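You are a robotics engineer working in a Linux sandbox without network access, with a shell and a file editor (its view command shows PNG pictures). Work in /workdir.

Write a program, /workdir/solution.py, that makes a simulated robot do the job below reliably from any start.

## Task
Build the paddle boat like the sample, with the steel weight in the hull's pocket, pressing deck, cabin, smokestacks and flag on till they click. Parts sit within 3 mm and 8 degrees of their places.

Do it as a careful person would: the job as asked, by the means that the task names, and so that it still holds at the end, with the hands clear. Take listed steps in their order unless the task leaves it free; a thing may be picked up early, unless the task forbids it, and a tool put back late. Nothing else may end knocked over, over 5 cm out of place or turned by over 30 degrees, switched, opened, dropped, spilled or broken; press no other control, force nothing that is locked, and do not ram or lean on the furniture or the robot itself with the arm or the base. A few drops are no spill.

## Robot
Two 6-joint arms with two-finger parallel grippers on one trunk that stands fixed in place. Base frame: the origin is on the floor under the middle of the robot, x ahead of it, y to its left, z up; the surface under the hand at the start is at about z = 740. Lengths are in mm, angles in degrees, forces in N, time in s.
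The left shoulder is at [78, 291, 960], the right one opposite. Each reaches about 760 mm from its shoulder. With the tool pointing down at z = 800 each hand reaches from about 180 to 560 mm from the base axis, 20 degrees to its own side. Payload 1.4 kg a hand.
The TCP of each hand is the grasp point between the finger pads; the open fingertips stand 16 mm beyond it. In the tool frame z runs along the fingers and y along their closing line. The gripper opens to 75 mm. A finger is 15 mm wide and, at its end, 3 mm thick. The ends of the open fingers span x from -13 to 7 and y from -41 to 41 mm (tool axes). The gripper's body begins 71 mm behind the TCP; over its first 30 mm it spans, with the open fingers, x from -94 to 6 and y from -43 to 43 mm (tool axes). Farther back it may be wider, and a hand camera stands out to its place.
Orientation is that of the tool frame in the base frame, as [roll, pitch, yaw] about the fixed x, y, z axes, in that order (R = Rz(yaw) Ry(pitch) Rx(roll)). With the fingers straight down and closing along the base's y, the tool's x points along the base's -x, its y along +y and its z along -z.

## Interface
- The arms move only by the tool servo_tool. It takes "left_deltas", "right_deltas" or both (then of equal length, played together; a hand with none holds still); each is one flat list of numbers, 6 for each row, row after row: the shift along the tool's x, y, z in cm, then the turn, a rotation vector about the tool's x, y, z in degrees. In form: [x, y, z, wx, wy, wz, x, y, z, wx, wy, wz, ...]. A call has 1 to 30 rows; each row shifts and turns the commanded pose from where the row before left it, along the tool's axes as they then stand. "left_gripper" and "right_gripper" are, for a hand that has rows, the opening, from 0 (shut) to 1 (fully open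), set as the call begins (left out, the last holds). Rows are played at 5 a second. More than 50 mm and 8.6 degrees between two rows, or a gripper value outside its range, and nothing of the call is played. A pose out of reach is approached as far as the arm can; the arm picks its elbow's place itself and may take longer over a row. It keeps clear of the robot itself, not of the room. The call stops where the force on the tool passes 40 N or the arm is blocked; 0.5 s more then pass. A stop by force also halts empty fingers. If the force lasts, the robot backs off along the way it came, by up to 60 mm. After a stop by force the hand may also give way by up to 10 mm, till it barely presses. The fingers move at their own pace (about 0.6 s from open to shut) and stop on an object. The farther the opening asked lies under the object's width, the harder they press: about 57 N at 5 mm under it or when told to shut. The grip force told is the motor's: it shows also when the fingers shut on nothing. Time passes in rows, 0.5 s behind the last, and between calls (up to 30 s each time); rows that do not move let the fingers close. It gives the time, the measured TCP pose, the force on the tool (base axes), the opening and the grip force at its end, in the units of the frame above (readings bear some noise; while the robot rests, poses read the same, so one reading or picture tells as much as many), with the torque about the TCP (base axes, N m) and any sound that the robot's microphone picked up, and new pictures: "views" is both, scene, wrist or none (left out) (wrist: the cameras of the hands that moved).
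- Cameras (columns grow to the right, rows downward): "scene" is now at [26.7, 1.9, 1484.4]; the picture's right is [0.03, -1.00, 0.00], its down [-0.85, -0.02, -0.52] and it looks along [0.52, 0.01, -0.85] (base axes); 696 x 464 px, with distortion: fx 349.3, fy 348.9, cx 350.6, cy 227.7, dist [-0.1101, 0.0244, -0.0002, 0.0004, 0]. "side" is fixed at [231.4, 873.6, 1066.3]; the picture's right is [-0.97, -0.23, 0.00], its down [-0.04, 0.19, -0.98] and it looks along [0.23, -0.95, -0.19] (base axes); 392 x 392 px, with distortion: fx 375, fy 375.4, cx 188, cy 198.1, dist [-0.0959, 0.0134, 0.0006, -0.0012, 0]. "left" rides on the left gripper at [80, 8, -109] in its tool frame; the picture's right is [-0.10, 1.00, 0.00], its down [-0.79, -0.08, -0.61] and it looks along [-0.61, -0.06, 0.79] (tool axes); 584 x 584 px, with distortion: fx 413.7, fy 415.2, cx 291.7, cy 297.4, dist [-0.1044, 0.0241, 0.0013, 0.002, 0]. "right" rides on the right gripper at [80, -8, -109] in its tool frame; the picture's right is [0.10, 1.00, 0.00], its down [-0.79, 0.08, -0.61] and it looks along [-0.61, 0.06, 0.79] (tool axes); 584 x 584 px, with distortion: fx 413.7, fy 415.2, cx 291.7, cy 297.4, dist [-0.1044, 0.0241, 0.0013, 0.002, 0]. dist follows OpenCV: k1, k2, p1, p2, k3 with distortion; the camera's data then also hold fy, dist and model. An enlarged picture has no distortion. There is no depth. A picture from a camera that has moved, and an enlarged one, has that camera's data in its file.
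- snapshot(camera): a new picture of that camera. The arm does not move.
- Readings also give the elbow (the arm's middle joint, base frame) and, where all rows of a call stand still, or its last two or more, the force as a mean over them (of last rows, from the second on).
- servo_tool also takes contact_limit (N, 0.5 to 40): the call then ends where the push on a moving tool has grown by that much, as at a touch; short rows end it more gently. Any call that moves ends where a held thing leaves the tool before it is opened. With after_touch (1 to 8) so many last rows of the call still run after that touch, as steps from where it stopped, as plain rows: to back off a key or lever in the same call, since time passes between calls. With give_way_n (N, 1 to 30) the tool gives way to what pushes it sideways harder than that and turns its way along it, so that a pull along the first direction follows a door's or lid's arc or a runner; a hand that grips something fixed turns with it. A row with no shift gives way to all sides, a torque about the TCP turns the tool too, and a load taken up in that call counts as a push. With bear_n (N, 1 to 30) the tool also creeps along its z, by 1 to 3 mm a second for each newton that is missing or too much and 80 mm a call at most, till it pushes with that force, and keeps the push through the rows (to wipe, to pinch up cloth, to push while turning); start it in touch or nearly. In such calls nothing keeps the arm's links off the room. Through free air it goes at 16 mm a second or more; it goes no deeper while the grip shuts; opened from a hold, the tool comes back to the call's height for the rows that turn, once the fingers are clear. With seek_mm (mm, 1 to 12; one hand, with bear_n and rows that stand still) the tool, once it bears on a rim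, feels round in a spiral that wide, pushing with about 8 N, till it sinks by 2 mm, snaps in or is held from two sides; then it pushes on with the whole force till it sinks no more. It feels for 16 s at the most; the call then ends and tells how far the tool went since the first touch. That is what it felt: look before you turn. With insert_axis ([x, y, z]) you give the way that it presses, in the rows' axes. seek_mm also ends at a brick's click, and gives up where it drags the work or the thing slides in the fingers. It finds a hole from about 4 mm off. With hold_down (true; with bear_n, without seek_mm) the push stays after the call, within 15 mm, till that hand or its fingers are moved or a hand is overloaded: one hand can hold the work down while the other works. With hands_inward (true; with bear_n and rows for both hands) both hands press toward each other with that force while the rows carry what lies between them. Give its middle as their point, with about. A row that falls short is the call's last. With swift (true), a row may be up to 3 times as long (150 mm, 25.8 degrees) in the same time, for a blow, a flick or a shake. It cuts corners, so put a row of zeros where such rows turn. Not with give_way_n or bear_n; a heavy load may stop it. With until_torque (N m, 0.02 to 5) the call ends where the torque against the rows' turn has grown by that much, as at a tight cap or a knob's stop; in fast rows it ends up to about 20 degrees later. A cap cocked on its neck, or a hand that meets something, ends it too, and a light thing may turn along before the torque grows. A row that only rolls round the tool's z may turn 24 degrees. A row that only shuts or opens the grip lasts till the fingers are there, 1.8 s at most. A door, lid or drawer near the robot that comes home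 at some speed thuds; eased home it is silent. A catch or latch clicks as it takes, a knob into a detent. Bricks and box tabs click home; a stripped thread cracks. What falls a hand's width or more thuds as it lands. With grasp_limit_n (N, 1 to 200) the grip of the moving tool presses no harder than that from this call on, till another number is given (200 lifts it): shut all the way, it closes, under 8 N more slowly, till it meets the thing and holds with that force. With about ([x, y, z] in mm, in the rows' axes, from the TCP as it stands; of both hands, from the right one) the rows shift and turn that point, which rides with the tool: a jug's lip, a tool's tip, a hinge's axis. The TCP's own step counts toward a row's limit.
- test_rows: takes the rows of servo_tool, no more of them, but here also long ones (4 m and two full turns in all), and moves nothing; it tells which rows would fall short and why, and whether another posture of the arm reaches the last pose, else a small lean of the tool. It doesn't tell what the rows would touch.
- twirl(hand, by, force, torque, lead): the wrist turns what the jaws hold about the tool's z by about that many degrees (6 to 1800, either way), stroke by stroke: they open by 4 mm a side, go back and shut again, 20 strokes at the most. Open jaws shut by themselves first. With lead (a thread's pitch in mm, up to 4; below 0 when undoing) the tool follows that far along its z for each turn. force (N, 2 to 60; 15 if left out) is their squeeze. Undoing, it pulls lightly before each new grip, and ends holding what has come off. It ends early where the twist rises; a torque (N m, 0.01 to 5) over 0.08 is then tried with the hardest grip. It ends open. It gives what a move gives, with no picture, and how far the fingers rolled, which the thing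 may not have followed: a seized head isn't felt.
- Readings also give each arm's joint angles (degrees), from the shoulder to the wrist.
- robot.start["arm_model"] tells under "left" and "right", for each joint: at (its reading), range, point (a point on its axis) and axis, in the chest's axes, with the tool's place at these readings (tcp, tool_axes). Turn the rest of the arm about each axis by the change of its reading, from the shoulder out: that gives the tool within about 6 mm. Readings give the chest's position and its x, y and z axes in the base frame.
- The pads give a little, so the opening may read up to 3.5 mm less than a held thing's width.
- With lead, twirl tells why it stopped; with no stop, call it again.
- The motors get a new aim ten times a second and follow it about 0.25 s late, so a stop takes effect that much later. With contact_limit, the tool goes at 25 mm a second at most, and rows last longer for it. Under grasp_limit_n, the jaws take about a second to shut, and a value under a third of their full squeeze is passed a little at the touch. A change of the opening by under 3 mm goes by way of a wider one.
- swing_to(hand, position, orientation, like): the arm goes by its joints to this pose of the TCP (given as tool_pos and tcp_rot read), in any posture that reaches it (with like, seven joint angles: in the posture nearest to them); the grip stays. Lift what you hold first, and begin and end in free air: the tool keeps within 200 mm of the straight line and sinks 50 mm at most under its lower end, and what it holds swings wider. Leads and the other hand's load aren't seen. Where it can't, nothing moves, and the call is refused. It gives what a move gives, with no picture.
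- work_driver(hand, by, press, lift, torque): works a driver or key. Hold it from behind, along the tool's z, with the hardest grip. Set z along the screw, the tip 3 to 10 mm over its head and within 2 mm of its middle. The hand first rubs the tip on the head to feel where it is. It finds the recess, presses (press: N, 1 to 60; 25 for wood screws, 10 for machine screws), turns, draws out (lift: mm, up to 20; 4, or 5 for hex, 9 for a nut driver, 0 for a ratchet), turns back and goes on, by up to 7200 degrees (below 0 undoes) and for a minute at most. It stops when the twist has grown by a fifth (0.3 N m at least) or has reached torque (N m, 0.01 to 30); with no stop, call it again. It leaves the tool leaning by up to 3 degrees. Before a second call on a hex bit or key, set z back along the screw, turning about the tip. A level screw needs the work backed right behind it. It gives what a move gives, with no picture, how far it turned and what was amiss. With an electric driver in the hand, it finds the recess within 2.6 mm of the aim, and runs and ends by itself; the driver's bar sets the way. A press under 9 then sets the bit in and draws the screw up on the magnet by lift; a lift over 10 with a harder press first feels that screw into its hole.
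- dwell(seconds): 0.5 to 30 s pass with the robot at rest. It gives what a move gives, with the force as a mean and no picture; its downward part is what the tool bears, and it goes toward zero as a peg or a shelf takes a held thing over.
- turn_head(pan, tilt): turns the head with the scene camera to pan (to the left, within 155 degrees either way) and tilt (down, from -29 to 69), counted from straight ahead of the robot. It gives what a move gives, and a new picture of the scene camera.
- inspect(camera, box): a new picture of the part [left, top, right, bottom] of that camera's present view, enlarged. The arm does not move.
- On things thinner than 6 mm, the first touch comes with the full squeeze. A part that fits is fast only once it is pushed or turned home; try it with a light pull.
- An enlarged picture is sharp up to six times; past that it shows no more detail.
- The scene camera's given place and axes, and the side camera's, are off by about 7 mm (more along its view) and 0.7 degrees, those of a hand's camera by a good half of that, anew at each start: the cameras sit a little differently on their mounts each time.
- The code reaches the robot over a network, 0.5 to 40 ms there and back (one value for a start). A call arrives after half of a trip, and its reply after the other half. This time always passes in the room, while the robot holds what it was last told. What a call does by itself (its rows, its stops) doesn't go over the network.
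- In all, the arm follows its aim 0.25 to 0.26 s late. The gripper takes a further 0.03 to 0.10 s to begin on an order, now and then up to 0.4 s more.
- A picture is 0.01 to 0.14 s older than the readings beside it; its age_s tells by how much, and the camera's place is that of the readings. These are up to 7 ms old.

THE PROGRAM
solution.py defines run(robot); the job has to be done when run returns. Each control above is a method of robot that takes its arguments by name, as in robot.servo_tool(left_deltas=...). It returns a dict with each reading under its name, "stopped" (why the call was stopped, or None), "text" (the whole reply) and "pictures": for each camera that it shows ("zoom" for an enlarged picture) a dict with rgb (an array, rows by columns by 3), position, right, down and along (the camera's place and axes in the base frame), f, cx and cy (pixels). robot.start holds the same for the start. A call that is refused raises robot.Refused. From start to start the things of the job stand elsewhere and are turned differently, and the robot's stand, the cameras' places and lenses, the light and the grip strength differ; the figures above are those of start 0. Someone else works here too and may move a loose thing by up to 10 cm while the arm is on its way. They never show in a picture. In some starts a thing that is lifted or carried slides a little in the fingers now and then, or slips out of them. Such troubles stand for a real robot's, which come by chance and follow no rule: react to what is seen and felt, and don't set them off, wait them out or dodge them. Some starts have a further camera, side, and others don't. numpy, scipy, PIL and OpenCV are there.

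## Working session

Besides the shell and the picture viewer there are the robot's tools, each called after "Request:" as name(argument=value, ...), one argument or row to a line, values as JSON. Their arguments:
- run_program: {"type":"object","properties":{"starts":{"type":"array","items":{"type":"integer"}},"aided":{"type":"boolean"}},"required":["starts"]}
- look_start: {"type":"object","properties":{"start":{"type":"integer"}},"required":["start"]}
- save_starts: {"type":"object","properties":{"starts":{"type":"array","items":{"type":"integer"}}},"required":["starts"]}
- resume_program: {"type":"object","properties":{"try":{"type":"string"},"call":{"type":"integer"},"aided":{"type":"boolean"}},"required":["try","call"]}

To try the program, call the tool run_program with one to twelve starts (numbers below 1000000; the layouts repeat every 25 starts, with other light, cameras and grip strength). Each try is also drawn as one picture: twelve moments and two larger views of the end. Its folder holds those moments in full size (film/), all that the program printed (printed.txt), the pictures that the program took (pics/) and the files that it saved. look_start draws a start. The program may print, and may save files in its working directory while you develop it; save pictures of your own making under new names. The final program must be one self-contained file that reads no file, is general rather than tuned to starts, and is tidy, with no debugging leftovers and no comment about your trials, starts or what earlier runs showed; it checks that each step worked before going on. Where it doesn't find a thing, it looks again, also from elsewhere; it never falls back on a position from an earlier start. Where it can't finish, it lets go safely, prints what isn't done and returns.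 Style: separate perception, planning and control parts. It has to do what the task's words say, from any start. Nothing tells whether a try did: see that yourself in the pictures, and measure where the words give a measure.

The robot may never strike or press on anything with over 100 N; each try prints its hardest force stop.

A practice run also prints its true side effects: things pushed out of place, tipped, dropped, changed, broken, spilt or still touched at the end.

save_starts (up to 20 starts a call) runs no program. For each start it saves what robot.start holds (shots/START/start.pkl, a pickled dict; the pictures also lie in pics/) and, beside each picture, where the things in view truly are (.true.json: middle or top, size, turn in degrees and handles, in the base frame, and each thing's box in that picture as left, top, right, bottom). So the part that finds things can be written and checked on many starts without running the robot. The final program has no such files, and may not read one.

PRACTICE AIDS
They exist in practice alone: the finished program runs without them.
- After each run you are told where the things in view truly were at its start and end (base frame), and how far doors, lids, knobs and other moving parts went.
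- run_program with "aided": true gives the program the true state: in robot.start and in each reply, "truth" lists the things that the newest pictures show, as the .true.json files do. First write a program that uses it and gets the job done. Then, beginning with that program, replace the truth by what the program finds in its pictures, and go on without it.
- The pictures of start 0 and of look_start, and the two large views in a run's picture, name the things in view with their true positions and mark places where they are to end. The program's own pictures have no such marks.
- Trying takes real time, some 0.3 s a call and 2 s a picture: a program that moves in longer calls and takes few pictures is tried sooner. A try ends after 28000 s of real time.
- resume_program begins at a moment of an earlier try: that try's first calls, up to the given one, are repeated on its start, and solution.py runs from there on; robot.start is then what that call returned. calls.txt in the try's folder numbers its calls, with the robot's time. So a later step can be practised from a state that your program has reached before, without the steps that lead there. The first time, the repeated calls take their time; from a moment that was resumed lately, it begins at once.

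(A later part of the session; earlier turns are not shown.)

```bash
cd /workdir; cat dev/task.py
```

```text
from eyes import *
from plan import *

TRIES = 9
LINE_UP = 5.0
PRESS_FORCES = (3.0, 5.0, 7.0, 9.0, 12.0, 15.0, 19.0)


def nearest_twin(kind, pose, seat):
    return min((seat @ twin for twin in kind.twins), key=lambda twin: gap(pose, twin)[1])


def seat_error(kind, pose, seat):
    """How a part lies off its seat: sideways and upward in mm, and the angle."""
    angle = gap(pose, nearest_twin(kind, pose, seat))[1]
    if kind.axis is not None:
        angle = np.degrees(np.arccos(min(1.0, abs(pose[:3, kind.axis] @ seat[:3, kind.axis]))))
    return np.linalg.norm(pose[:2, 3] - seat[:2, 3]), pose[2, 3] - seat[2, 3], angle


class Builder:
    """Does the job, step by step."""

    def __init__(self, robot):
        self.rig = Rig(robot)
        self.eyes = Eyes(self.rig)
        self.arms = []

    @property
    def scene(self):
        return self.eyes.scene

    def park(self, arm):
        if np.abs(arm.q - PARKED).max() > 3.0:
            self.travel(arm, PARKED)

    def travel(self, arm, goal, opening=None, pace=35.0):
        """Takes an arm to joint angles by a free way, with the other arm parked."""
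        for other in self.arms:
            if other is not arm and goal is not PARKED:
                self.park(other)
        width = max(arm.opening, opening or 0.0)
        arm.follow(Space(self.scene, self.arms).route(arm, goal, width, arm.held), pace, opening)
        arm.bias = np.eye(4)

    def prepare(self):
        for arm in self.rig.arms.values():
            arm.follow([[PARKED]], opening=75.0)
        self.eyes.survey()
        for hand, arm in self.rig.arms.items():
            start = self.rig.robot.start
            arm.model = ArmModel(hand, self.scene.base, inverse(read_pose(start, hand)) @ reported_pose(start["pictures"][hand]))
        for arm in self.rig.arms.values():
            self.arms.append(arm)
            if not self.calibrate(arm):
                self.park(arm)
                self.arms.remove(arm)

    def calibrate(self, arm):
        """Shows the hull to the hand's camera from several sides; tells whether the arm can be used."""
        seen, tried = 0, []
        while seen < 3 and len(tried) < 6:
            views = viewpoints(Space(self.scene, self.arms), arm, np.array([0, 0, 14.0]), 200.0 if seen else 250.0, 15.0 if seen else 30.0)
            if not views:
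                break
            q = max((view[0] for view in views[:12]), key=lambda q: min((np.linalg.norm(q - other) for other in tried), default=0))
            tried.append(q)
            self.travel(arm, q)
            seen += self.eyes.sight_boats(arm, first=not seen)
        log("calibrated", arm.hand, seen, arm.model.errors)  # dev
        return seen >= 2

    def locate(self, kind, seat):
        """A loose part of a kind; where none is known, the head and then the hands look for one."""
        def known():
            return sorted((part for part in self.scene.loose if part.kind is kind), key=lambda part: gap(part.pose, seat)[0])

        if not known():
            for arm in self.arms:
                self.park(arm)
            self.eyes.survey()
        spots, unseen = list(table_points(115.0)), self.eyes.unseen
        while spots and not known():
            spot = spots.pop(int(np.argmax([(np.linalg.norm(unseen - spot, axis=1) < 90).sum() for spot in spots])))
            unseen = unseen[np.linalg.norm(unseen - spot, axis=1) > 90]
            space = Space(self.scene, self.arms)
            views = [(ray[2], arm, q) for arm in self.arms for q, ray in viewpoints(space, arm, spot, 230.0, 40.0)[:1]]
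            if views:
                _, arm, q = min(views, key=lambda view: view[0])
                self.travel(arm, q, 75.0)
                self.eyes.search(arm, kind)
        if not known():
            raise Setback(f"the {kind.name} was not found")
        return known()[0]

    def grasp(self, transfer, part):
        """Goes to a part and shuts the fingers on it."""
        arm, grip = transfer.arm, transfer.grip
        planned = part.pose
        twin = inverse(planned) @ transfer.pick.pose

        def tool(back=0.0):
            return part.pose @ twin @ grip.pose @ shift(z=-back)

        arm.bias = np.eye(4)
        self.travel(arm, arm.joints(tool(STANDOFF)), transfer.pick.opening)
        for back in (STANDOFF - 12.0, 0.0):
            if not self.eyes.sight(arm, part):
                self.eyes.search(arm, part.kind, lost=part)
                raise Setback(f"the {part.kind.name} is not where it was")
            if gap(planned, part.pose)[0] > 10.0 or gap(planned, part.pose)[1] > 14.0:
                raise Setback(f"the {part.kind.name} lies otherwise than planned")
            arm.line(tool(back), pace=9.0, tolerance=None if back else 1.3)
        arm.grip(0.0)
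        log("gripped", arm.opening, grip.width)  # dev
        if not -4.5 < arm.opening - grip.width < 2.5:
            arm.grip(transfer.pick.opening)
            raise Setback(f"the grip on the {part.kind.name} failed")
        self.scene.loose.remove(part)
        slid = np.clip((inverse(arm.tool) @ tool())[:3, 3], -3.0, 3.0) * [1, 0, 1]
        arm.held, arm.width = Part(part.kind, shift(*slid) @ inverse(grip.pose)), grip.width

    def check_held(self, arm, seat):
        """Looks at the held part; returns how far it is from its seat."""
        if not (arm.holding and self.eyes.sight_held(arm, seat)):
            raise Setback(f"the {arm.held.kind.name} does not show in the hand")
        return -arm.miss(seat @ inverse(arm.held.pose), arm.held.pose[:3, 3])

    def carry(self, arm, seat, height):
        """Lifts the held part and brings it over a seat."""
        arm.line(shift(z=14.0) @ arm.tool, pace=6.0)
        arm.bias = np.eye(4)
        self.travel(arm, arm.joints(shift(z=height) @ seat @ inverse(arm.held.pose)), pace=25.0)

    def line_up(self, arm, seat):
        """Brings the held part a little over its fit, so that sinking will take it in; returns how far over."""
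        part, kind = arm.held, arm.held.kind
        weights = np.array([1, 1, 0.2 * kind.play, 0.3, 0.3, 0.0 if kind.axis == 2 else np.radians(kind.shape.radius)])

        def left():
            return arm.aim(shift(z=kind.lead) @ seat @ inverse(part.pose), part.pose[:3, 3], LINE_UP)

        for _ in range(6):
            if np.linalg.norm(left()[0] * weights) > 3.5 or abs(left()[0][2]) > 3.5:
                slope = arm.jacobian(part.pose[:3, 3])[:3, 1]
                arm.line(shift(*(LINE_UP * slope / slope[2] + [0, 0, kind.lead])) @ seat @ inverse(part.pose), pace=6.0)
            arm.settle(left, weights, 0.8 * kind.play)
            height = self.check_held(arm, seat)[2] - kind.lead
            log("lined", height, left()[0])  # dev
            if np.linalg.norm(left()[0] * weights) < kind.play:
                break
        return max(height, 0.0)

    def engage(self, arm, seat):
        """Gets the held part started in its fit; returns the seat as it was felt."""
        kind = arm.held.kind
        aim = Aim(seat[:3, 3] - (arm.tool @ arm.model.mount)[:3, 3], kind.play)
        self.check_held(arm, seat)
        for _ in range(10):
            spot = aim.best()
            height = self.line_up(arm, shift(*spot) @ seat)
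            for depth in (height + 4.0, 4.0):
                arm.sink(depth, arm.held.pose[:3, 3])
                off = self.check_held(arm, seat)
                log("sunk", spot, off, arm.force)  # dev
                if off[2] < kind.lead - 2.0:
                    return shift(*spot) @ seat
                if np.linalg.norm(off[:2] - spot) > 2.0 * kind.play:
                    break
            aim.missed(off[:2])
            arm.line(shift(z=6.0) @ arm.tool, pace=4.0)
        raise Setback(f"the {kind.name} does not go in")

    def lower(self, arm, seat):
        """Lowers the held part to the middle of a loose fit."""
        for _ in range(4):
            arm.line(shift(z=-1.5) @ seat @ inverse(arm.held.pose), pace=2.5)
            off = self.check_held(arm, seat)
            log("lowered", off, arm.force)  # dev
            if np.linalg.norm(off[:2]) < 1.3:
                return
            arm.line(shift(*(-off[:2]), 3.0) @ arm.tool, pace=2.5)
        arm.line(shift(z=-1.5) @ seat @ inverse(arm.held.pose), pace=2.5)

    def press(self, arm, seat):
        """Lowers the held part into a tight fit and presses harder and harder, till it clicks."""
        clicks, goal, point = self.rig.clicks, seat @ inverse(arm.held.pose), arm.held.pose[:3, 3]
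        arm.line(shift(z=-1.5) @ goal, pace=2.5)
        log("lowered", arm.miss(goal, point), arm.force)  # dev
        for force in PRESS_FORCES:
            if self.rig.clicks == clicks:
                arm.push([0, 0, -force], point, goal)
                log("pushed", force, arm.miss(goal, point), arm.force)  # dev
        arm.push([0, 0, 0], point, goal)

    def release(self, arm, opening):
        """Lets go, backs off and looks how the part lies."""
        part = Part(arm.held.kind, arm.tool @ arm.held.pose)
        arm.held = None
        self.scene.loose.append(part)
        arm.grip(opening)
        arm.line(arm.tool @ shift(z=-STANDOFF), pace=8.0)
        if not self.eyes.sight(arm, part, SET_DOWN):
            self.eyes.search(arm, part.kind, lost=part)
            raise Setback(f"the {part.kind.name} did not stay where it was put")
        return part

    def put_down(self, arm, stop):
        self.carry(arm, stop.pose, HOVER)
        self.eyes.sight_held(arm, stop.pose)
        arm.line(shift(z=-1.5) @ stop.pose @ inverse(arm.held.pose), pace=4.0)
        self.release(arm, stop.opening)

    def fit_in(self, transfer, part):
        """Takes the part that was just grasped to its seat, and enters it in the boat if it then sits right."""
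        arm, kind, seat, clicks = transfer.arm, part.kind, transfer.drop.pose, self.rig.clicks
        aside, above, angle = seat_error(kind, part.pose, seat)
        if kind.clicks and aside < 1.8 and above < kind.lead - 1.5 and angle < 5.0:
            felt = nearest_twin(kind, arm.tool @ arm.held.pose, seat)
        else:
            self.carry(arm, seat, HOVER + kind.lead)
            felt = self.engage(arm, seat)
        if kind.clicks:
            self.press(arm, felt)
        else:
            self.lower(arm, felt)
        self.eyes.sight_held(arm, seat)
        part = self.release(arm, transfer.drop.opening)
        aside, above, angle = seat_error(kind, part.pose, seat)
        log("RESULT", kind.name, part.pose[:3, 3] - seat[:3, 3], angle, "clicked", self.rig.clicks > clicks)  # dev
        if kind.clicks and self.rig.clicks > clicks and np.hypot(aside, above) < 3.0:
            part.pose = nearest_twin(kind, part.pose, seat)
        elif np.hypot(aside, above) > (0.8 if kind.clicks else 2.3) or angle > 4.0:
            raise Setback(f"the {kind.name} does not sit right")
        self.scene.loose.remove(part)
        self.scene.set_built(self.scene.built + [part])

    def recover(self, transfer):
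        """After a setback: sets down what the hand still holds, and takes the hand clear."""
        arm = transfer.arm
        if arm.holding:
            self.put_down(arm, Planner(self.scene, self.arms, arm.held).set_aside(transfer))
        elif arm.held is not None:
            log("LOST", arm.tool @ arm.held.pose[:, 3])  # dev
            arm.held = None
            arm.line(shift(z=30.0) @ arm.tool)
        elif Space(self.scene, self.arms).room(arm, arm.q, arm.tool, arm.opening) < 8.0:
            arm.line(arm.tool @ shift(z=-STANDOFF / 2))

    def mount(self, kind, seat):
        """Gets a part of a kind into its seat; tells whether it is there."""
        failed, pending = [], None
        for _ in range(TRIES):
            try:
                if pending is not None:
                    self.recover(pending)
                    pending = None
                checkpoint(self)  # dev
                part = self.locate(kind, seat)
                transfer = pending = Planner(self.scene, self.arms, part, failed).transfer(seat)
                log("PLAN", kind.name, transfer.arm.hand, transfer.cost, "final", transfer.final, "w", transfer.grip.width, transfer.pick.opening, transfer.drop.opening, part.middle, "tilt", np.degrees(np.arccos([-(s.pose @ transfer.grip.pose)[2, 2] for s in (transfer.pick, transfer.drop)])))  # dev
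                self.grasp(transfer, part)
                if transfer.final:
                    self.fit_in(transfer, part)
                    return True
                self.put_down(transfer.arm, transfer.drop)
                pending = None
            except Setback as setback:
                log("SETBACK", setback)  # dev
                print(f"{kind.name}: {setback}")
                failed += [pending] if pending is not None else []
        return False

    def build(self):
        if self.scene is None:  # dev
            self.prepare()
        for kind, seat in BUILD_ORDER[len(self.scene.built):]:
            if not self.mount(kind, seat):
                break
        for arm in self.arms:
            self.park(arm)


def run(robot):
    Builder(robot).build()
```

```bash
cd /workdir; cat dev/arm.py
```

```text
from kin import *
from devlog import *  # dev


class Setback(Exception):
    """A step did not go as planned."""


class Rig:
    """The robot's controls, its newest readings and the clicks heard so far."""

    def __init__(self, robot):
        self.robot, self.clicks = robot, 0
        self.arms = {hand: Arm(self, hand, robot.start) for hand in HANDS}

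    def call(self, control, **arguments):
        try:
            reply = getattr(self.robot, control)(**arguments)
        except self.robot.Refused as refusal:
            raise Setback(f"{control} was refused: {refusal}")
        log_reply(control, reply)  # dev
        if "left_tool_pos" in reply:
            for arm in self.arms.values():
                arm.read(reply)
        self.clicks += any(sound in reply["text"].lower() for sound in ("snap", "click"))
        return reply


def read_pose(reading, hand):
    roll, pitch, yaw = reading[hand + "_tcp_rot"]
    return shift(*reading[hand + "_tool_pos"]) @ turn(2, yaw) @ turn(1, pitch) @ turn(0, roll)


class Arm:
    """Moves one soft arm by its joints. Poses are true ones in the hull's frame, once the arm has its model."""

    def __init__(self, rig, hand, reading):
        self.rig, self.hand = rig, hand
        self.model, self.bias = None, np.eye(4)
        self.q, self.slack = None, np.zeros(6)
        self.read(reading)
        self.command = self.q.copy()
        self.bands = {1: DEAD_BAND.copy(), -1: DEAD_BAND.copy()}
        self.held, self.width = None, 0.0

    def read(self, reading):
        q = np.delete(reading[self.hand + "_joint angles"], 2)
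        told, tool = read_pose(reading, self.hand), forward(self.hand, q)
        weights = np.array([0.16] * 3 + [0.85] * 3)    # the joints' noise over the pose's
        J = jacobian(self.hand, q, (0, 0, 0)) * weights[:, None]
        q = q + np.linalg.solve(J.T @ J + np.eye(6), J.T @ (offset(tool, told) * weights))
        if self.q is not None:
            self.slack = np.clip(self.slack + q - self.q, -BACKLASH, BACKLASH)
        self.q, self.opening = q, reading[self.hand + "_opening"]
        self.force = np.array(reading[self.hand + "_contact_force"])

    @property
    def angles(self):
        """The joints beyond their backlash."""
        return self.q - self.slack

    @property
    def holding(self):
        return self.held is not None and self.opening > self.width - 4.5

    @property
    def tool(self):
        return self.bias @ self.model.tool(self.angles)

    def joints(self, tool):
        q = self.model.joints(inverse(self.bias) @ tool)
        if joint_margin(q) < -3.0:
            raise Setback("a pose is out of reach")
        return q

    def send(self, commands, opening=None, rest=1):
        """Plays joint commands as rows, and then rows that stand still."""
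        rows, reached = [], []
        last = self.command
        for q in list(commands) + list(commands[-1:]) * rest:
            q = np.clip(q, JOINT_LOW - [0, 0, 6, 0, 0, 0], JOINT_HIGH)
            far, turned = gap(forward(self.hand, last), forward(self.hand, q))
            steps = np.linspace(last, q, 2 + int(max(far / 42.0, turned / 7.8)))
            for a, b in zip(steps, steps[1:]):
                rows.append(untwist(inverse(forward(self.hand, a)) @ forward(self.hand, b)) * [0.1, 0.1, 0.1, 1, 1, 1])
                reached.append(b)
            last = q
        for k in range(0, len(rows), 30):
            arguments = {self.hand + "_deltas": np.ravel(rows[k:k + 30]).tolist()}
            if opening is not None:
                arguments[self.hand + "_gripper"] = float(np.clip(opening / 75.0, 0, 1))
            reply = self.rig.call("servo_tool", **arguments)
            self.command = reached[k:k + 30][-1]
            if reply["stopped"] or "out of reach" in reply["text"]:
                self.command = self.q.copy()
                if "left the tool" in reply["text"]:
                    self.width = np.inf
                raise Setback(reply["stopped"] or "a row was out of reach")

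    def lead(self, directions):
        """What friction takes from the command of joints that turn these ways."""
        return np.where(directions > 0, self.bands[1], self.bands[-1]) * directions

    def follow(self, legs, pace=35.0, opening=None, rest=1):
        """Goes along legs, each a list of joint angles, easing in and out of each; pace is in mm a row."""
        commands, last, directions = [], self.angles, np.zeros(6)
        for leg in legs:
            way = np.array([last] + list(leg))
            tools = [forward(self.hand, q) for q in way]
            lengths = [max(*np.array(gap(a, b)) / [pace, min(6.5, pace / 3.0)], 1e-6) for a, b in zip(tools, tools[1:])]
            along = np.r_[0, np.cumsum(np.maximum(lengths, np.abs(np.diff(way, axis=0)).max(1) / 7.0))]
            count = int(np.ceil(along[-1] + 1.2 * min(along[-1], 1.0)))
            speeds = np.minimum(1.0, 0.35 * np.minimum(np.arange(count) + 1, count - np.arange(count)))
            for s in np.cumsum(speeds) / speeds.sum() * along[-1]:
                q = np.array([np.interp(s, along, column) for column in way.T])
                moving = (np.abs(q - last) > 0.04) | ((directions == 0) & (np.abs(way[-1] - way[0]) > 0.08))
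                directions = np.where(moving, np.sign(q - last), directions)
                commands.append(q + BACKLASH * directions + self.lead(directions))
                last = q
        start = self.q
        self.send(commands, opening, rest)
        self.note_friction(np.where(np.abs(self.q - start) > 0.3, directions, 0))

    def note_friction(self, directions):
        lag = (self.command - self.q) * directions
        for way, band in self.bands.items():
            usual = (directions == way) & (np.abs(lag - band) < 0.5)
            band[usual] += 0.25 * (lag - band)[usual]

    def straight(self, start, goal):
        """Joint angles along the straight line between two tool poses."""
        count = 1 + int(max(np.array(gap(start, goal)) / [10.0, 4.0]))
        return [self.joints(blend(start, goal, t)) for t in np.linspace(0, 1, count + 1)[1:]]

    def line(self, goal, pace=10.0, tolerance=None):
        """Goes straight to a tool pose; with a tolerance, it then works off what friction left."""
        self.follow([self.straight(self.tool, goal)], pace)
        if tolerance is not None:
            self.settle(lambda: (self.miss(goal), self.jacobian((0, 0, 0))), (1, 1, 0.7, 0.4, 0.4, 0.4), tolerance, 6)

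    def miss(self, goal, point=(0, 0, 0)):
        """What is left to a goal: the shift of a point in the tool's frame, and the turn; in the hull's axes."""
        return offset(self.tool, goal, point)

    def jacobian(self, point):
        return np.kron(np.eye(2), self.model.footing()[:3, :3]) @ jacobian(self.hand, self.q, point)

    def aim(self, goal, point, hover):
        """What would be left to a goal once the shoulder alone had brought a point to its height, and its Jacobian.

        In place of the height it tells how far the point is from hovering that much over the goal."""
        J, miss = self.jacobian(point), self.miss(goal, point)
        sinking = np.outer(J[:, 1], np.eye(6)[2]) / J[2, 1]
        sinking[2, 2] = 0.0
        return miss - sinking @ miss + hover * np.eye(6)[2], J - sinking @ J

    def settle(self, left, weights, tolerance, tries=10):
        """Nudges the joints through their friction till what is left, a miss and its Jacobian, is small."""
        weights = np.asarray(weights, float)
        for attempt in range(tries + 1):
            miss, J = left()
            log("    nudge", miss, self.command - self.q)  # dev
            if attempt == tries or np.linalg.norm(miss * weights) < tolerance:
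                log("  settle", attempt, miss)  # dev
                return
            step = best_nudge(J * weights[:, None], miss * weights)
            directions, lag = np.sign(step), self.command - self.q
            step += np.abs(directions) * (BACKLASH * directions - self.slack)
            lag = np.where(lag * directions > 0.75 * np.abs(self.lead(directions)), lag, 0.75 * self.lead(directions))
            before = self.q  # dev
            self.send([np.where(directions == 0, self.eased(), self.q + lag + step)])
            log("    nudged", np.round(step * 100), np.round((self.q - before) * 100))  # dev

    def eased(self):
        """Commands that leave the joints where they are, well inside their friction."""
        return self.q + 0.3 * (self.command - self.q)

    def sink(self, depth, point):
        """Lowers a point by the shoulder alone, which keeps a truer line than all joints together."""
        start, target = self.eased(), self.eased()
        start[1] = max(self.command[1], self.q[1] + 0.7 * self.bands[1][1])
        target[1] = max(self.command[1], self.q[1] + self.bands[1][1]) - depth / self.jacobian(point)[2, 1]
        self.send(list(np.linspace(start, target, 2 + int(depth / 2.5))))

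    def push(self, force, point, goal=None):
        """Makes a point of the tool push with a force (hull's axes), from where it is or toward a goal nearby."""
        q = self.q if goal is None else self.joints(goal) + self.slack
        beyond = push_offset(self.hand, q, point, self.model.footing()[:3, :3].T @ np.asarray(force, float))
        target = q + beyond
        count = 1 + int(np.abs(target - self.command).max() / 2.5)
        self.send(list(np.linspace(self.command, target, count + 1)[1:]))

    def grip(self, opening):
        self.send([self.command], opening, rest=0)


JOINT_SETS = [[j for j in range(6) if mask >> j & 1] for mask in range(1, 64)]


def best_nudge(J, miss):
    """The small step of a few joints that is expected to leave the least, given that each joint moves jerkily."""
    jerk = (np.array([0.09, 0.12, 0.28, 0.08, 0.1, 0.1]) * np.linalg.norm(J, axis=0)) ** 2
    best = (np.inf, None)
    for joints in JOINT_SETS:
        step = np.zeros(6)
        step[joints] = np.linalg.solve(J[:, joints].T @ J[:, joints] + 0.05 * np.eye(len(joints)), J[:, joints].T @ miss)
        left = ((miss - J @ step) ** 2).sum() + jerk[joints].sum() + 0.02 * ((J * step) ** 2).sum()
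        if left < best[0]:
            best = (left, step)
    return best[1]
```

```bash
cd /workdir; cat dev/plan.py
```

```text
from scene import *
from arm import *

STANDOFF = 45.0         # how far behind its grasp a hand stops to look
HOVER = 20.0            # how far over the start of its fit a part is brought
PRESS_FORCE = 20.0
PARKED = np.array([0.0, -20.0, 80.0, 80.0, 90.0, 0.0])
WALLS = np.array([498.0, 170.0])
NEXT_KIT = (((-800, -140, -20), (-400, 170, 70)), ((-560, 25, 0), (-408, 110, 255)))
OWN_BODY = ((STAND[::2], STAND[1::2]), ((-80, -70, 900), (75, 70, 1560)))
GRIPPER_BOXES = (((-97, -48, -150), (11, 48, -60)), ((0, -16, -160), (95, 16, -118)))
CAMERA_BALL = (np.array([89.0, 0.0, -121.0]), 26.0)


@dataclass(eq=False)
class Grip:
    pose: np.ndarray    # the tool in the part's frame
    width: float
    cost: float
    firm: bool          # fit for setting the part in its place


@lru_cache(maxsize=None)
def grips(kind):
    """Every way to hold a kind of part, with the pads' patch of contact centred on the hold."""
    x, z = np.meshgrid(np.arange(-26, 7.1, 0.5), np.arange(-8, 15.9, 0.5))
    on_pad = (x <= np.interp(z, FINGER[:, 0], FINGER[:, 1])) & (x >= np.interp(z, FINGER[:, 0], FINGER[:, 2]))
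    pad = np.c_[x[on_pad], 0 * x[on_pad], z[on_pad]]
    found = []
    for hold in kind.holds:
        for tilt in range(-40, 60, 5):
            leaning = turn(1, -tilt) @ TOOL_DOWN
            points = apply(leaning, pad)
            rise = hold.tips - points[:, 2].min()
            patch = points[(points[:, 2] + rise > hold.band[0]) & (points[:, 2] + rise < hold.band[1])]
            pose = shift(-patch[:, 0].mean(), 0, rise) @ leaning
            cost = hold.cost + (tilt / 32.0) ** 2 + 0.02 * max(0, -tilt)
            found += [Grip(shift(hold.x) @ turn(2, way) @ pose, hold.width, cost, hold.firm) for way in hold.headings]
    return found


def box_gap(points, low, high):
    beyond = np.maximum(np.asarray(low) - points, points - np.asarray(high))
    return np.linalg.norm(np.maximum(beyond, 0), axis=-1) + np.minimum(beyond.max(-1), 0)


def box_points(low, high):
    return np.stack(np.meshgrid(*np.linspace(low, high, 3).T), -1).reshape(-1, 3)


def gripper_gap(points, opening):
    """The least distance of points, given in the tool's frame, from the fingers, the gripper's body and its camera."""
    x, y, z = points[:, 0], np.abs(points[:, 1]) - opening / 2, points[:, 2]
    front, back, inner, outer = (np.interp(z, FINGER[:, 0], FINGER[:, k]) for k in range(1, 5))
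    beyond = np.array([np.maximum(x - front, 0.78 * (back - x)), np.maximum(inner - y, y - outer), np.maximum(z - 15.8, -62 - z)])
    least = (np.sqrt((np.maximum(beyond, 0) ** 2).sum(0)) + np.minimum(beyond.max(0), 0)).min(initial=99.0)
    behind = points[z < -35]
    gaps = [box_gap(behind, *box) for box in GRIPPER_BOXES] + [np.linalg.norm(behind - CAMERA_BALL[0], axis=1) - CAMERA_BALL[1]]
    return min(least, np.min(gaps, initial=99.0) - 2.0)


@lru_cache(maxsize=None)
def gripper_balls(opening):
    """Points on the gripper's outside, in the tool's frame, with the room that each needs."""
    z = np.r_[15.8:-20:-3.0, -20:-61:-10.0]
    front, back, inner, outer = (np.interp(z, FINGER[:, 0], FINGER[:, k]) for k in range(1, 5))
    fingers = np.vstack([np.c_[x, side * (opening / 2 + y), z]
                         for x in (front, (front + back) / 2, back) for y in (inner, outer) for side in (-1, 1)])
    body = np.vstack([box_points(*box) for box in GRIPPER_BOXES])
    return np.vstack([fingers, body, CAMERA_BALL[0]]), np.r_[np.zeros(len(fingers)), np.full(len(body), 2.0), CAMERA_BALL[1] + 2.0]


SAMPLE_SKIN = thinned(SAMPLE_BOAT.skin, 3.0)


class Space:
    """Tells how much room an arm has among the things of a scene."""

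    def __init__(self, scene, arms, without=None):
        self.base = scene.base
        cloud = np.vstack([scene.boat.skin, SAMPLE_SKIN, FITTINGS.skin])
        self.cloud = np.vstack([cloud[cloud[:, 2] > 2.5]]
                               + [apply(part.pose, part.kind.shape.skin) for part in scene.loose if part is not without])
        self.other_arm = {hand: arm_balls(other, PARKED) for hand, other in zip(HANDS, HANDS[::-1])}

    def around(self, points, radii):
        """Room from the walls, the next kit and the robot's own body."""
        own = apply(inverse(self.base), points)
        gaps = ([(WALLS - points[:, :2]).min(1)] + [box_gap(points, *box) for box in NEXT_KIT]
                + [box_gap(own, *box) for box in OWN_BODY])
        return (np.min(gaps, axis=0) - radii).min()

    def room(self, arm, q, tool, opening, part=None, carried=None):
        """The least gap of the arm at these joints; also from a further part, and that of a carried one."""
        points, radii = gripper_balls(round(opening))
        near = self.cloud[np.abs(self.cloud[:, 0] - tool[0, 3]) < 190]
        if part is not None:
            near = np.vstack([near, apply(part.pose, part.kind.shape.skin)])
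        near = apply(inverse(tool), near)
        least = gripper_gap(near[(np.abs(near[:, 1]) < 80) & (near[:, 2] < 35)], opening)
        if carried is not None:
            shape = carried.kind.shape
            least = min(least, box_gap(apply(inverse(carried.pose), near), shape.low, shape.high).min(initial=99.0))
            corners = apply(carried.pose, box_points(shape.low, shape.high))
            points, radii = np.vstack([points, corners]), np.r_[radii, np.zeros(len(corners))]
        points = apply(tool, points)
        least = min(least, (points[:, 2] - radii - ground(points, 2.0 + radii)).min(), self.around(points, radii) - 2.0)
        balls, sizes = (a[2:] for a in arm_balls(arm.hand, q))
        others, other_sizes = self.other_arm[arm.hand]
        apart = np.linalg.norm(balls[:, None] - others, axis=2) - sizes[:, None] - other_sizes
        balls = apply(self.base, balls)
        return min(least, self.around(balls, sizes), apart.min() - 30.0, (balls[:, 2] - sizes).min() - 40.0)

    def clear(self, arm, way, opening, carried, margin=12.0):
        """Whether a way through these joint angles keeps its margin, which may shrink toward its ends."""
        steps = [way[0]]
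        for a, b in zip(way, way[1:]):
            far, turned = gap(forward(arm.hand, a), forward(arm.hand, b))
            steps += list(np.linspace(a, b, 2 + int(max(far / 14.0, turned / 5.0, np.abs(b - a).max() / 4.0)))[1:])
        tools = [arm.model.footing() @ forward(arm.hand, q + arm.model.errors[:6]) for q in steps]
        along = np.r_[0, np.cumsum([sum(gap(a, b)) for a, b in zip(tools, tools[1:])])]

        def room(k):
            return self.room(arm, steps[k], tools[k], opening, carried=carried)

        needed = np.minimum(room(0) - 1.5 + 0.15 * along, room(-1) - 1.5 + 0.15 * (along[-1] - along))
        order = np.argsort(np.arange(len(steps)) * 0.618 % 1)
        return all(room(k) >= min(margin, needed[k]) for k in order)

    def route(self, arm, goal, opening, carried=None):
        """Legs of joint angles from where the arm is to a goal: as low as the things between allow."""
        start = arm.angles

        def raised(q, up, back):
            tool = arm.model.tool(q)
            inward = unit((apply(self.base, arm_root(arm.hand)) - tool[:3, 3]) * [1, 1, 0])
            return arm.model.rough_joints(shift(*(back * inward + [0, 0, up])) @ tool)

        heights = [arm.model.tool(q)[2, 3] for q in (start, goal)]
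        ways = [[start, goal]]
        for back in (0, 40, 110):
            for level in min(heights) + np.array([0, 20, 40, 65, 95, 130, 180]):
                over = [raised(q, max(0, level - z), back) for q, z in zip((start, goal), heights)]
                ways.append([start, *over, goal])
        for q in (start, goal):
            ways += [[start, raised(start, up, back), np.r_[q[0], PARKED[1:]], raised(goal, up, back), goal]
                     for up, back in ((60, 0), (100, 60))]
        for way in ways:
            way = [way[0]] + [b for a, b in zip(way, way[1:]) if not np.abs(b - a).max() < 0.7]
            if joint_margin(np.array(way[1:-1] or [PARKED])).min() > 1.0 and self.clear(arm, way, opening, carried):
                return [list(np.linspace(a, b, 9)[1:]) for a, b in zip(way, way[1:])] or [[goal]]
        raise Setback("there is no free way")


def posture_costs(arm, tools, rise):
    """How awkward it is to hold each tool pose, the standoff behind it and a pose above it; infinite out of reach."""
    q = np.array([arm.model.rough_joints(M) for M in (tools, tools @ shift(z=-STANDOFF), shift(z=rise) @ tools)])
    margin, elbow = joint_margin(q).min(0), np.nan_to_num(q[..., 2]).min(0)
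    cost = (0.6 * ramp(margin, 14.0, 2.0) + 1.2 * ramp(elbow, 65.0, 25.0) + np.nan_to_num(q[0, ..., 5] / 170.0) ** 2
            + np.nan_to_num((q[0, ..., 4] - 90.0) / 60.0) ** 2)
    return np.where(margin > 2.0, cost, np.inf)


@dataclass(eq=False)
class Stop:
    """One end of a transfer: the part's pose, turned so that the grip applies, and the opening that has room there."""
    cost: float
    pose: np.ndarray
    opening: float


@dataclass(eq=False)
class Transfer:
    cost: float
    arm: "Arm"
    grip: Grip
    pick: Stop
    drop: Stop
    final: bool


class Planner:
    """Chooses the hand and the grip for one part, with a stop on the board between two grips where one won't do."""

    def __init__(self, scene, arms, part, failed=()):
        self.scene, self.arms, self.part, self.kind, self.failed = scene, arms, part, part.kind, failed
        self.space = Space(scene, arms, without=part)
        self.grips = grips(self.kind)
        self.stops = {}

    def costs(self, arm, pose, seated=False):
        """Posture costs for every grip and every twin of a pose."""
        tools = pose @ self.kind.twins[None] @ np.array([grip.pose for grip in self.grips])[:, None]
        costs = posture_costs(arm, tools, HOVER + self.kind.lead if seated else 30.0)
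        costs += np.where(tools[..., 2, 2] > -0.5, np.inf, (np.degrees(np.arccos(-np.clip(tools[..., 2, 2], -1, 1))) / 60.0) ** 2)
        for transfer in self.failed:
            if transfer.arm is arm:
                costs[[gap(grip.pose, transfer.grip.pose)[1] < 18 for grip in self.grips]] += 0.3
        if seated:
            costs[[not grip.firm for grip in self.grips]] = np.inf
        return costs

    def stop(self, arm, grip, pose, costs, seated=False):
        """The best twin of a pose for a grip, with the room around the hand taken into account."""
        key = (arm.hand, id(grip), pose.tobytes())
        if key not in self.stops:
            best = Stop(np.inf, pose, 0.0)
            for k in np.argsort(costs)[:14]:
                if costs[k] < best.cost:
                    stop = self.rate(arm, grip, pose @ self.kind.twins[k], seated)
                    best = min(best, Stop(stop.cost + costs[k], stop.pose, stop.opening), key=lambda s: s.cost)
            self.stops[key] = best
        return self.stops[key]

    def rate(self, arm, grip, pose, seated):
        tool, part = pose @ grip.pose, Part(self.kind, pose)
        q = arm.model.rough_joints(tool)
        best = Stop(np.inf, pose, 0.0)
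        if joint_margin(q) < 0 or (seated and self.kind.clicks and not can_press(arm, q)):
            return best
        lifted = shift(z=12.0) @ tool
        shut = min(self.space.room(arm, q, tool, grip.width), self.space.room(arm, q, lifted, grip.width))
        for spare in (24.0, 16.0, 10.0, 7.0) if shut > 1.2 else ():
            opening = min(75.0, grip.width + spare)
            cost = 0.9 * ramp(opening - grip.width, 20.0, 6.0) * (0.6 if seated else 1.5)
            if cost >= best.cost:
                break
            rooms = [shut]
            for back in (0.0, 8.0, 20.0, STANDOFF):
                if min(rooms) > 1.2:
                    away = tool @ shift(z=-back)
                    rooms.append(self.space.room(arm, arm.model.rough_joints(away), away, opening, part))
            if min(rooms) > 1.2:
                cost += 2.0 * ramp(min(rooms), 2.4, 1.2) + 1.5 * ramp(min(rooms[2:]), 5.0, 2.0) + ramp(rooms[-1], 14.0, 2.0)
                best = min(best, Stop(cost, pose, opening), key=lambda s: s.cost)
        if seated and best.cost < np.inf:
            best.cost += 2.0 * self.hidden(pose, (tool @ arm.model.mount)[:3, 3])
        return best

    def hidden(self, pose, eye):
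        """The share of a part that the boat hides from an eye."""
        sights = apply(pose, self.kind.shape.skin[::25]) - eye
        return np.mean(self.scene.boat.cast(eye, unit(sights))[0] < np.linalg.norm(sights, axis=1) - 12.0)

    def between(self, start, end, seated, limit=np.inf):
        """The cheapest single transfer from one pose to another, if one costs less than the limit."""
        options = []
        for arm in self.arms:
            picks, drops = self.costs(arm, start), self.costs(arm, end, seated)
            options += [(grip.cost + pick.min() + drop.min(), arm, grip, pick, drop)
                        for grip, pick, drop in zip(self.grips, picks, drops)]
        best = None
        for least, arm, grip, picks, drops in sorted(options, key=lambda option: option[0]):
            if least >= limit:
                break
            known, other = ((end, drops, True), (start, picks, False)) if seated else ((start, picks, False), (end, drops, False))
            first = self.stop(arm, grip, *known)
            if grip.cost + first.cost + other[1].min() < limit:
                second = self.stop(arm, grip, *other)
                if grip.cost + first.cost + second.cost < limit:
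                    limit = grip.cost + first.cost + second.cost
                    best = Transfer(limit, arm, grip, *((second, first) if seated else (first, second)), seated)
        return best

    def free_poses(self):
        """Upright poses on open stretches of the board."""
        shape = self.kind.shape
        poses = []
        for x in np.arange(-240.0, 230.0, 45.0):
            for y in (-100.0, -75.0, -40.0, 0.0, 45.0):
                near = self.space.cloud[np.linalg.norm(self.space.cloud[:, :2] - [x, y], axis=1) < shape.radius + 30]
                for yaw in range(0, 360 // self.kind.folds, 30) if self.kind.folds else [0]:
                    pose = shift(x, y, -shape.low[2]) @ turn(2, yaw)
                    if (within(BOARD, apply(pose, shape.vertices), -4.0).all()
                            and box_gap(apply(inverse(pose), near * [1, 1, 0]), shape.low, shape.high).min(initial=99.0) > 22):
                        poses.append(pose)
        return poses

    def transfer(self, seat):
        """The next transfer of the part on its way to a seat."""
        start = self.part.pose
        best = self.between(start, seat, True)
        limit = np.inf if best is None else best.cost - REGRASP_COST
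        if limit < 1.5:
            return best
        own = np.array([grip.cost for grip in self.grips])

        def open_grips(arm, pose, seated):
            costs = self.costs(arm, pose, seated)
            return own + [self.stop(arm, grip, pose, row, seated).cost for grip, row in zip(self.grips, costs)]

        picks, drops = ([open_grips(arm, *end) for arm in self.arms] for end in ((start, False), (seat, True)))
        options = []
        for pose in self.free_poses():
            there = [self.costs(arm, pose).min(1) for arm in self.arms]
            way = (np.linalg.norm(pose[:2, 3] - start[:2, 3]) + np.linalg.norm(pose[:2, 3] - seat[:2, 3])) / 1500.0
            options.append((np.min(np.add(picks, there)) + np.min(np.add(drops, there)) + way, way, pose))
        for least, way, pose in sorted(options, key=lambda option: option[0])[:30]:
            second = least < limit and self.between(pose, seat, True, limit - way)
            first = second and self.between(start, pose, False, limit - way - second.cost)
            if first:
                best, limit = first, first.cost + second.cost + way - 0.3
        if best is None:
            raise Setback(f"no grip reaches the {self.kind.name}")
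        return best

    def set_aside(self, transfer):
        """A stop nearby where the part in the hand can be put down again."""
        arm, row = transfer.arm, self.grips.index(transfer.grip)
        options = [(np.linalg.norm(pose[:3, 3] - arm.tool[:3, 3]) / 300.0, pose, self.costs(arm, pose)[row]) for pose in self.free_poses()]
        for _, pose, costs in sorted(options, key=lambda option: option[0] + option[2].min())[:20]:
            stop = self.stop(arm, transfer.grip, pose, costs)
            if stop.cost < np.inf:
                return stop
        return transfer.pick


REGRASP_COST = 1.5


def can_press(arm, q):
    return joint_margin(q + push_offset(arm.hand, q, (0, 0, 8), np.array([0, 0, -PRESS_FORCE]))) > -4.0


def viewpoints(space, arm, target, distance, margin):
    """Joint angles from which the hand's camera has a target in clear view, with the camera's direction; best first."""
    outward = target - apply(space.base, arm_root(arm.hand))
    bearing = np.degrees(np.arctan2(outward[1], outward[0]))
    aim = apply(arm.model.mount, distance * unit([0, -0.27, 1]))
    found = []
    for tilt in range(-10, 51, 15):
        for roll in range(-90, 91, 30):
            for further in (0, 70, 160):
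                R = turn(2, bearing) @ turn(1, -tilt) @ turn(2, roll) @ TOOL_DOWN
                ray = unit(R[:3, :3] @ (aim - arm.model.mount[:3, 3]))
                tool = shift(*(target - apply(R, aim) - further * ray)) @ R
                q = arm.model.rough_joints(tool)
                if joint_margin(q) > 6 and ray[2] < -0.4 and space.room(arm, q, tool, 75.0) > margin:
                    found.append((further / 80.0 + (roll / 120.0) ** 2 + 3 * (1 + ray[2]), q, ray))
                    break
    return [(q, ray) for _, q, ray in sorted(found, key=lambda view: view[0])]


class Aim:
    """Where to try a fit next. The camera may misjudge its place, mostly along the view; each miss narrows that down."""

    def __init__(self, view, play):
        self.spots = np.stack(np.meshgrid(*[np.linspace(-3.0, 3.0, 31)] * 2), -1).reshape(-1, 2)
        along = self.spots @ unit(view[:2])
        self.odds = (1 + along ** 2 / 1.8 + ((self.spots ** 2).sum(1) - along ** 2) / 0.6) ** -2.5
        self.play = play

    def chances(self, spot, blur):
        return ramp(np.linalg.norm(self.spots - spot, ord=4, axis=1), self.play + blur, self.play - blur)

    def best(self):
        return max(self.spots, key=lambda spot: self.odds @ self.chances(spot, 0.6))

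    def missed(self, spot):
        self.odds = self.odds * (1 - 0.85 * self.chances(spot, 0.3))
```

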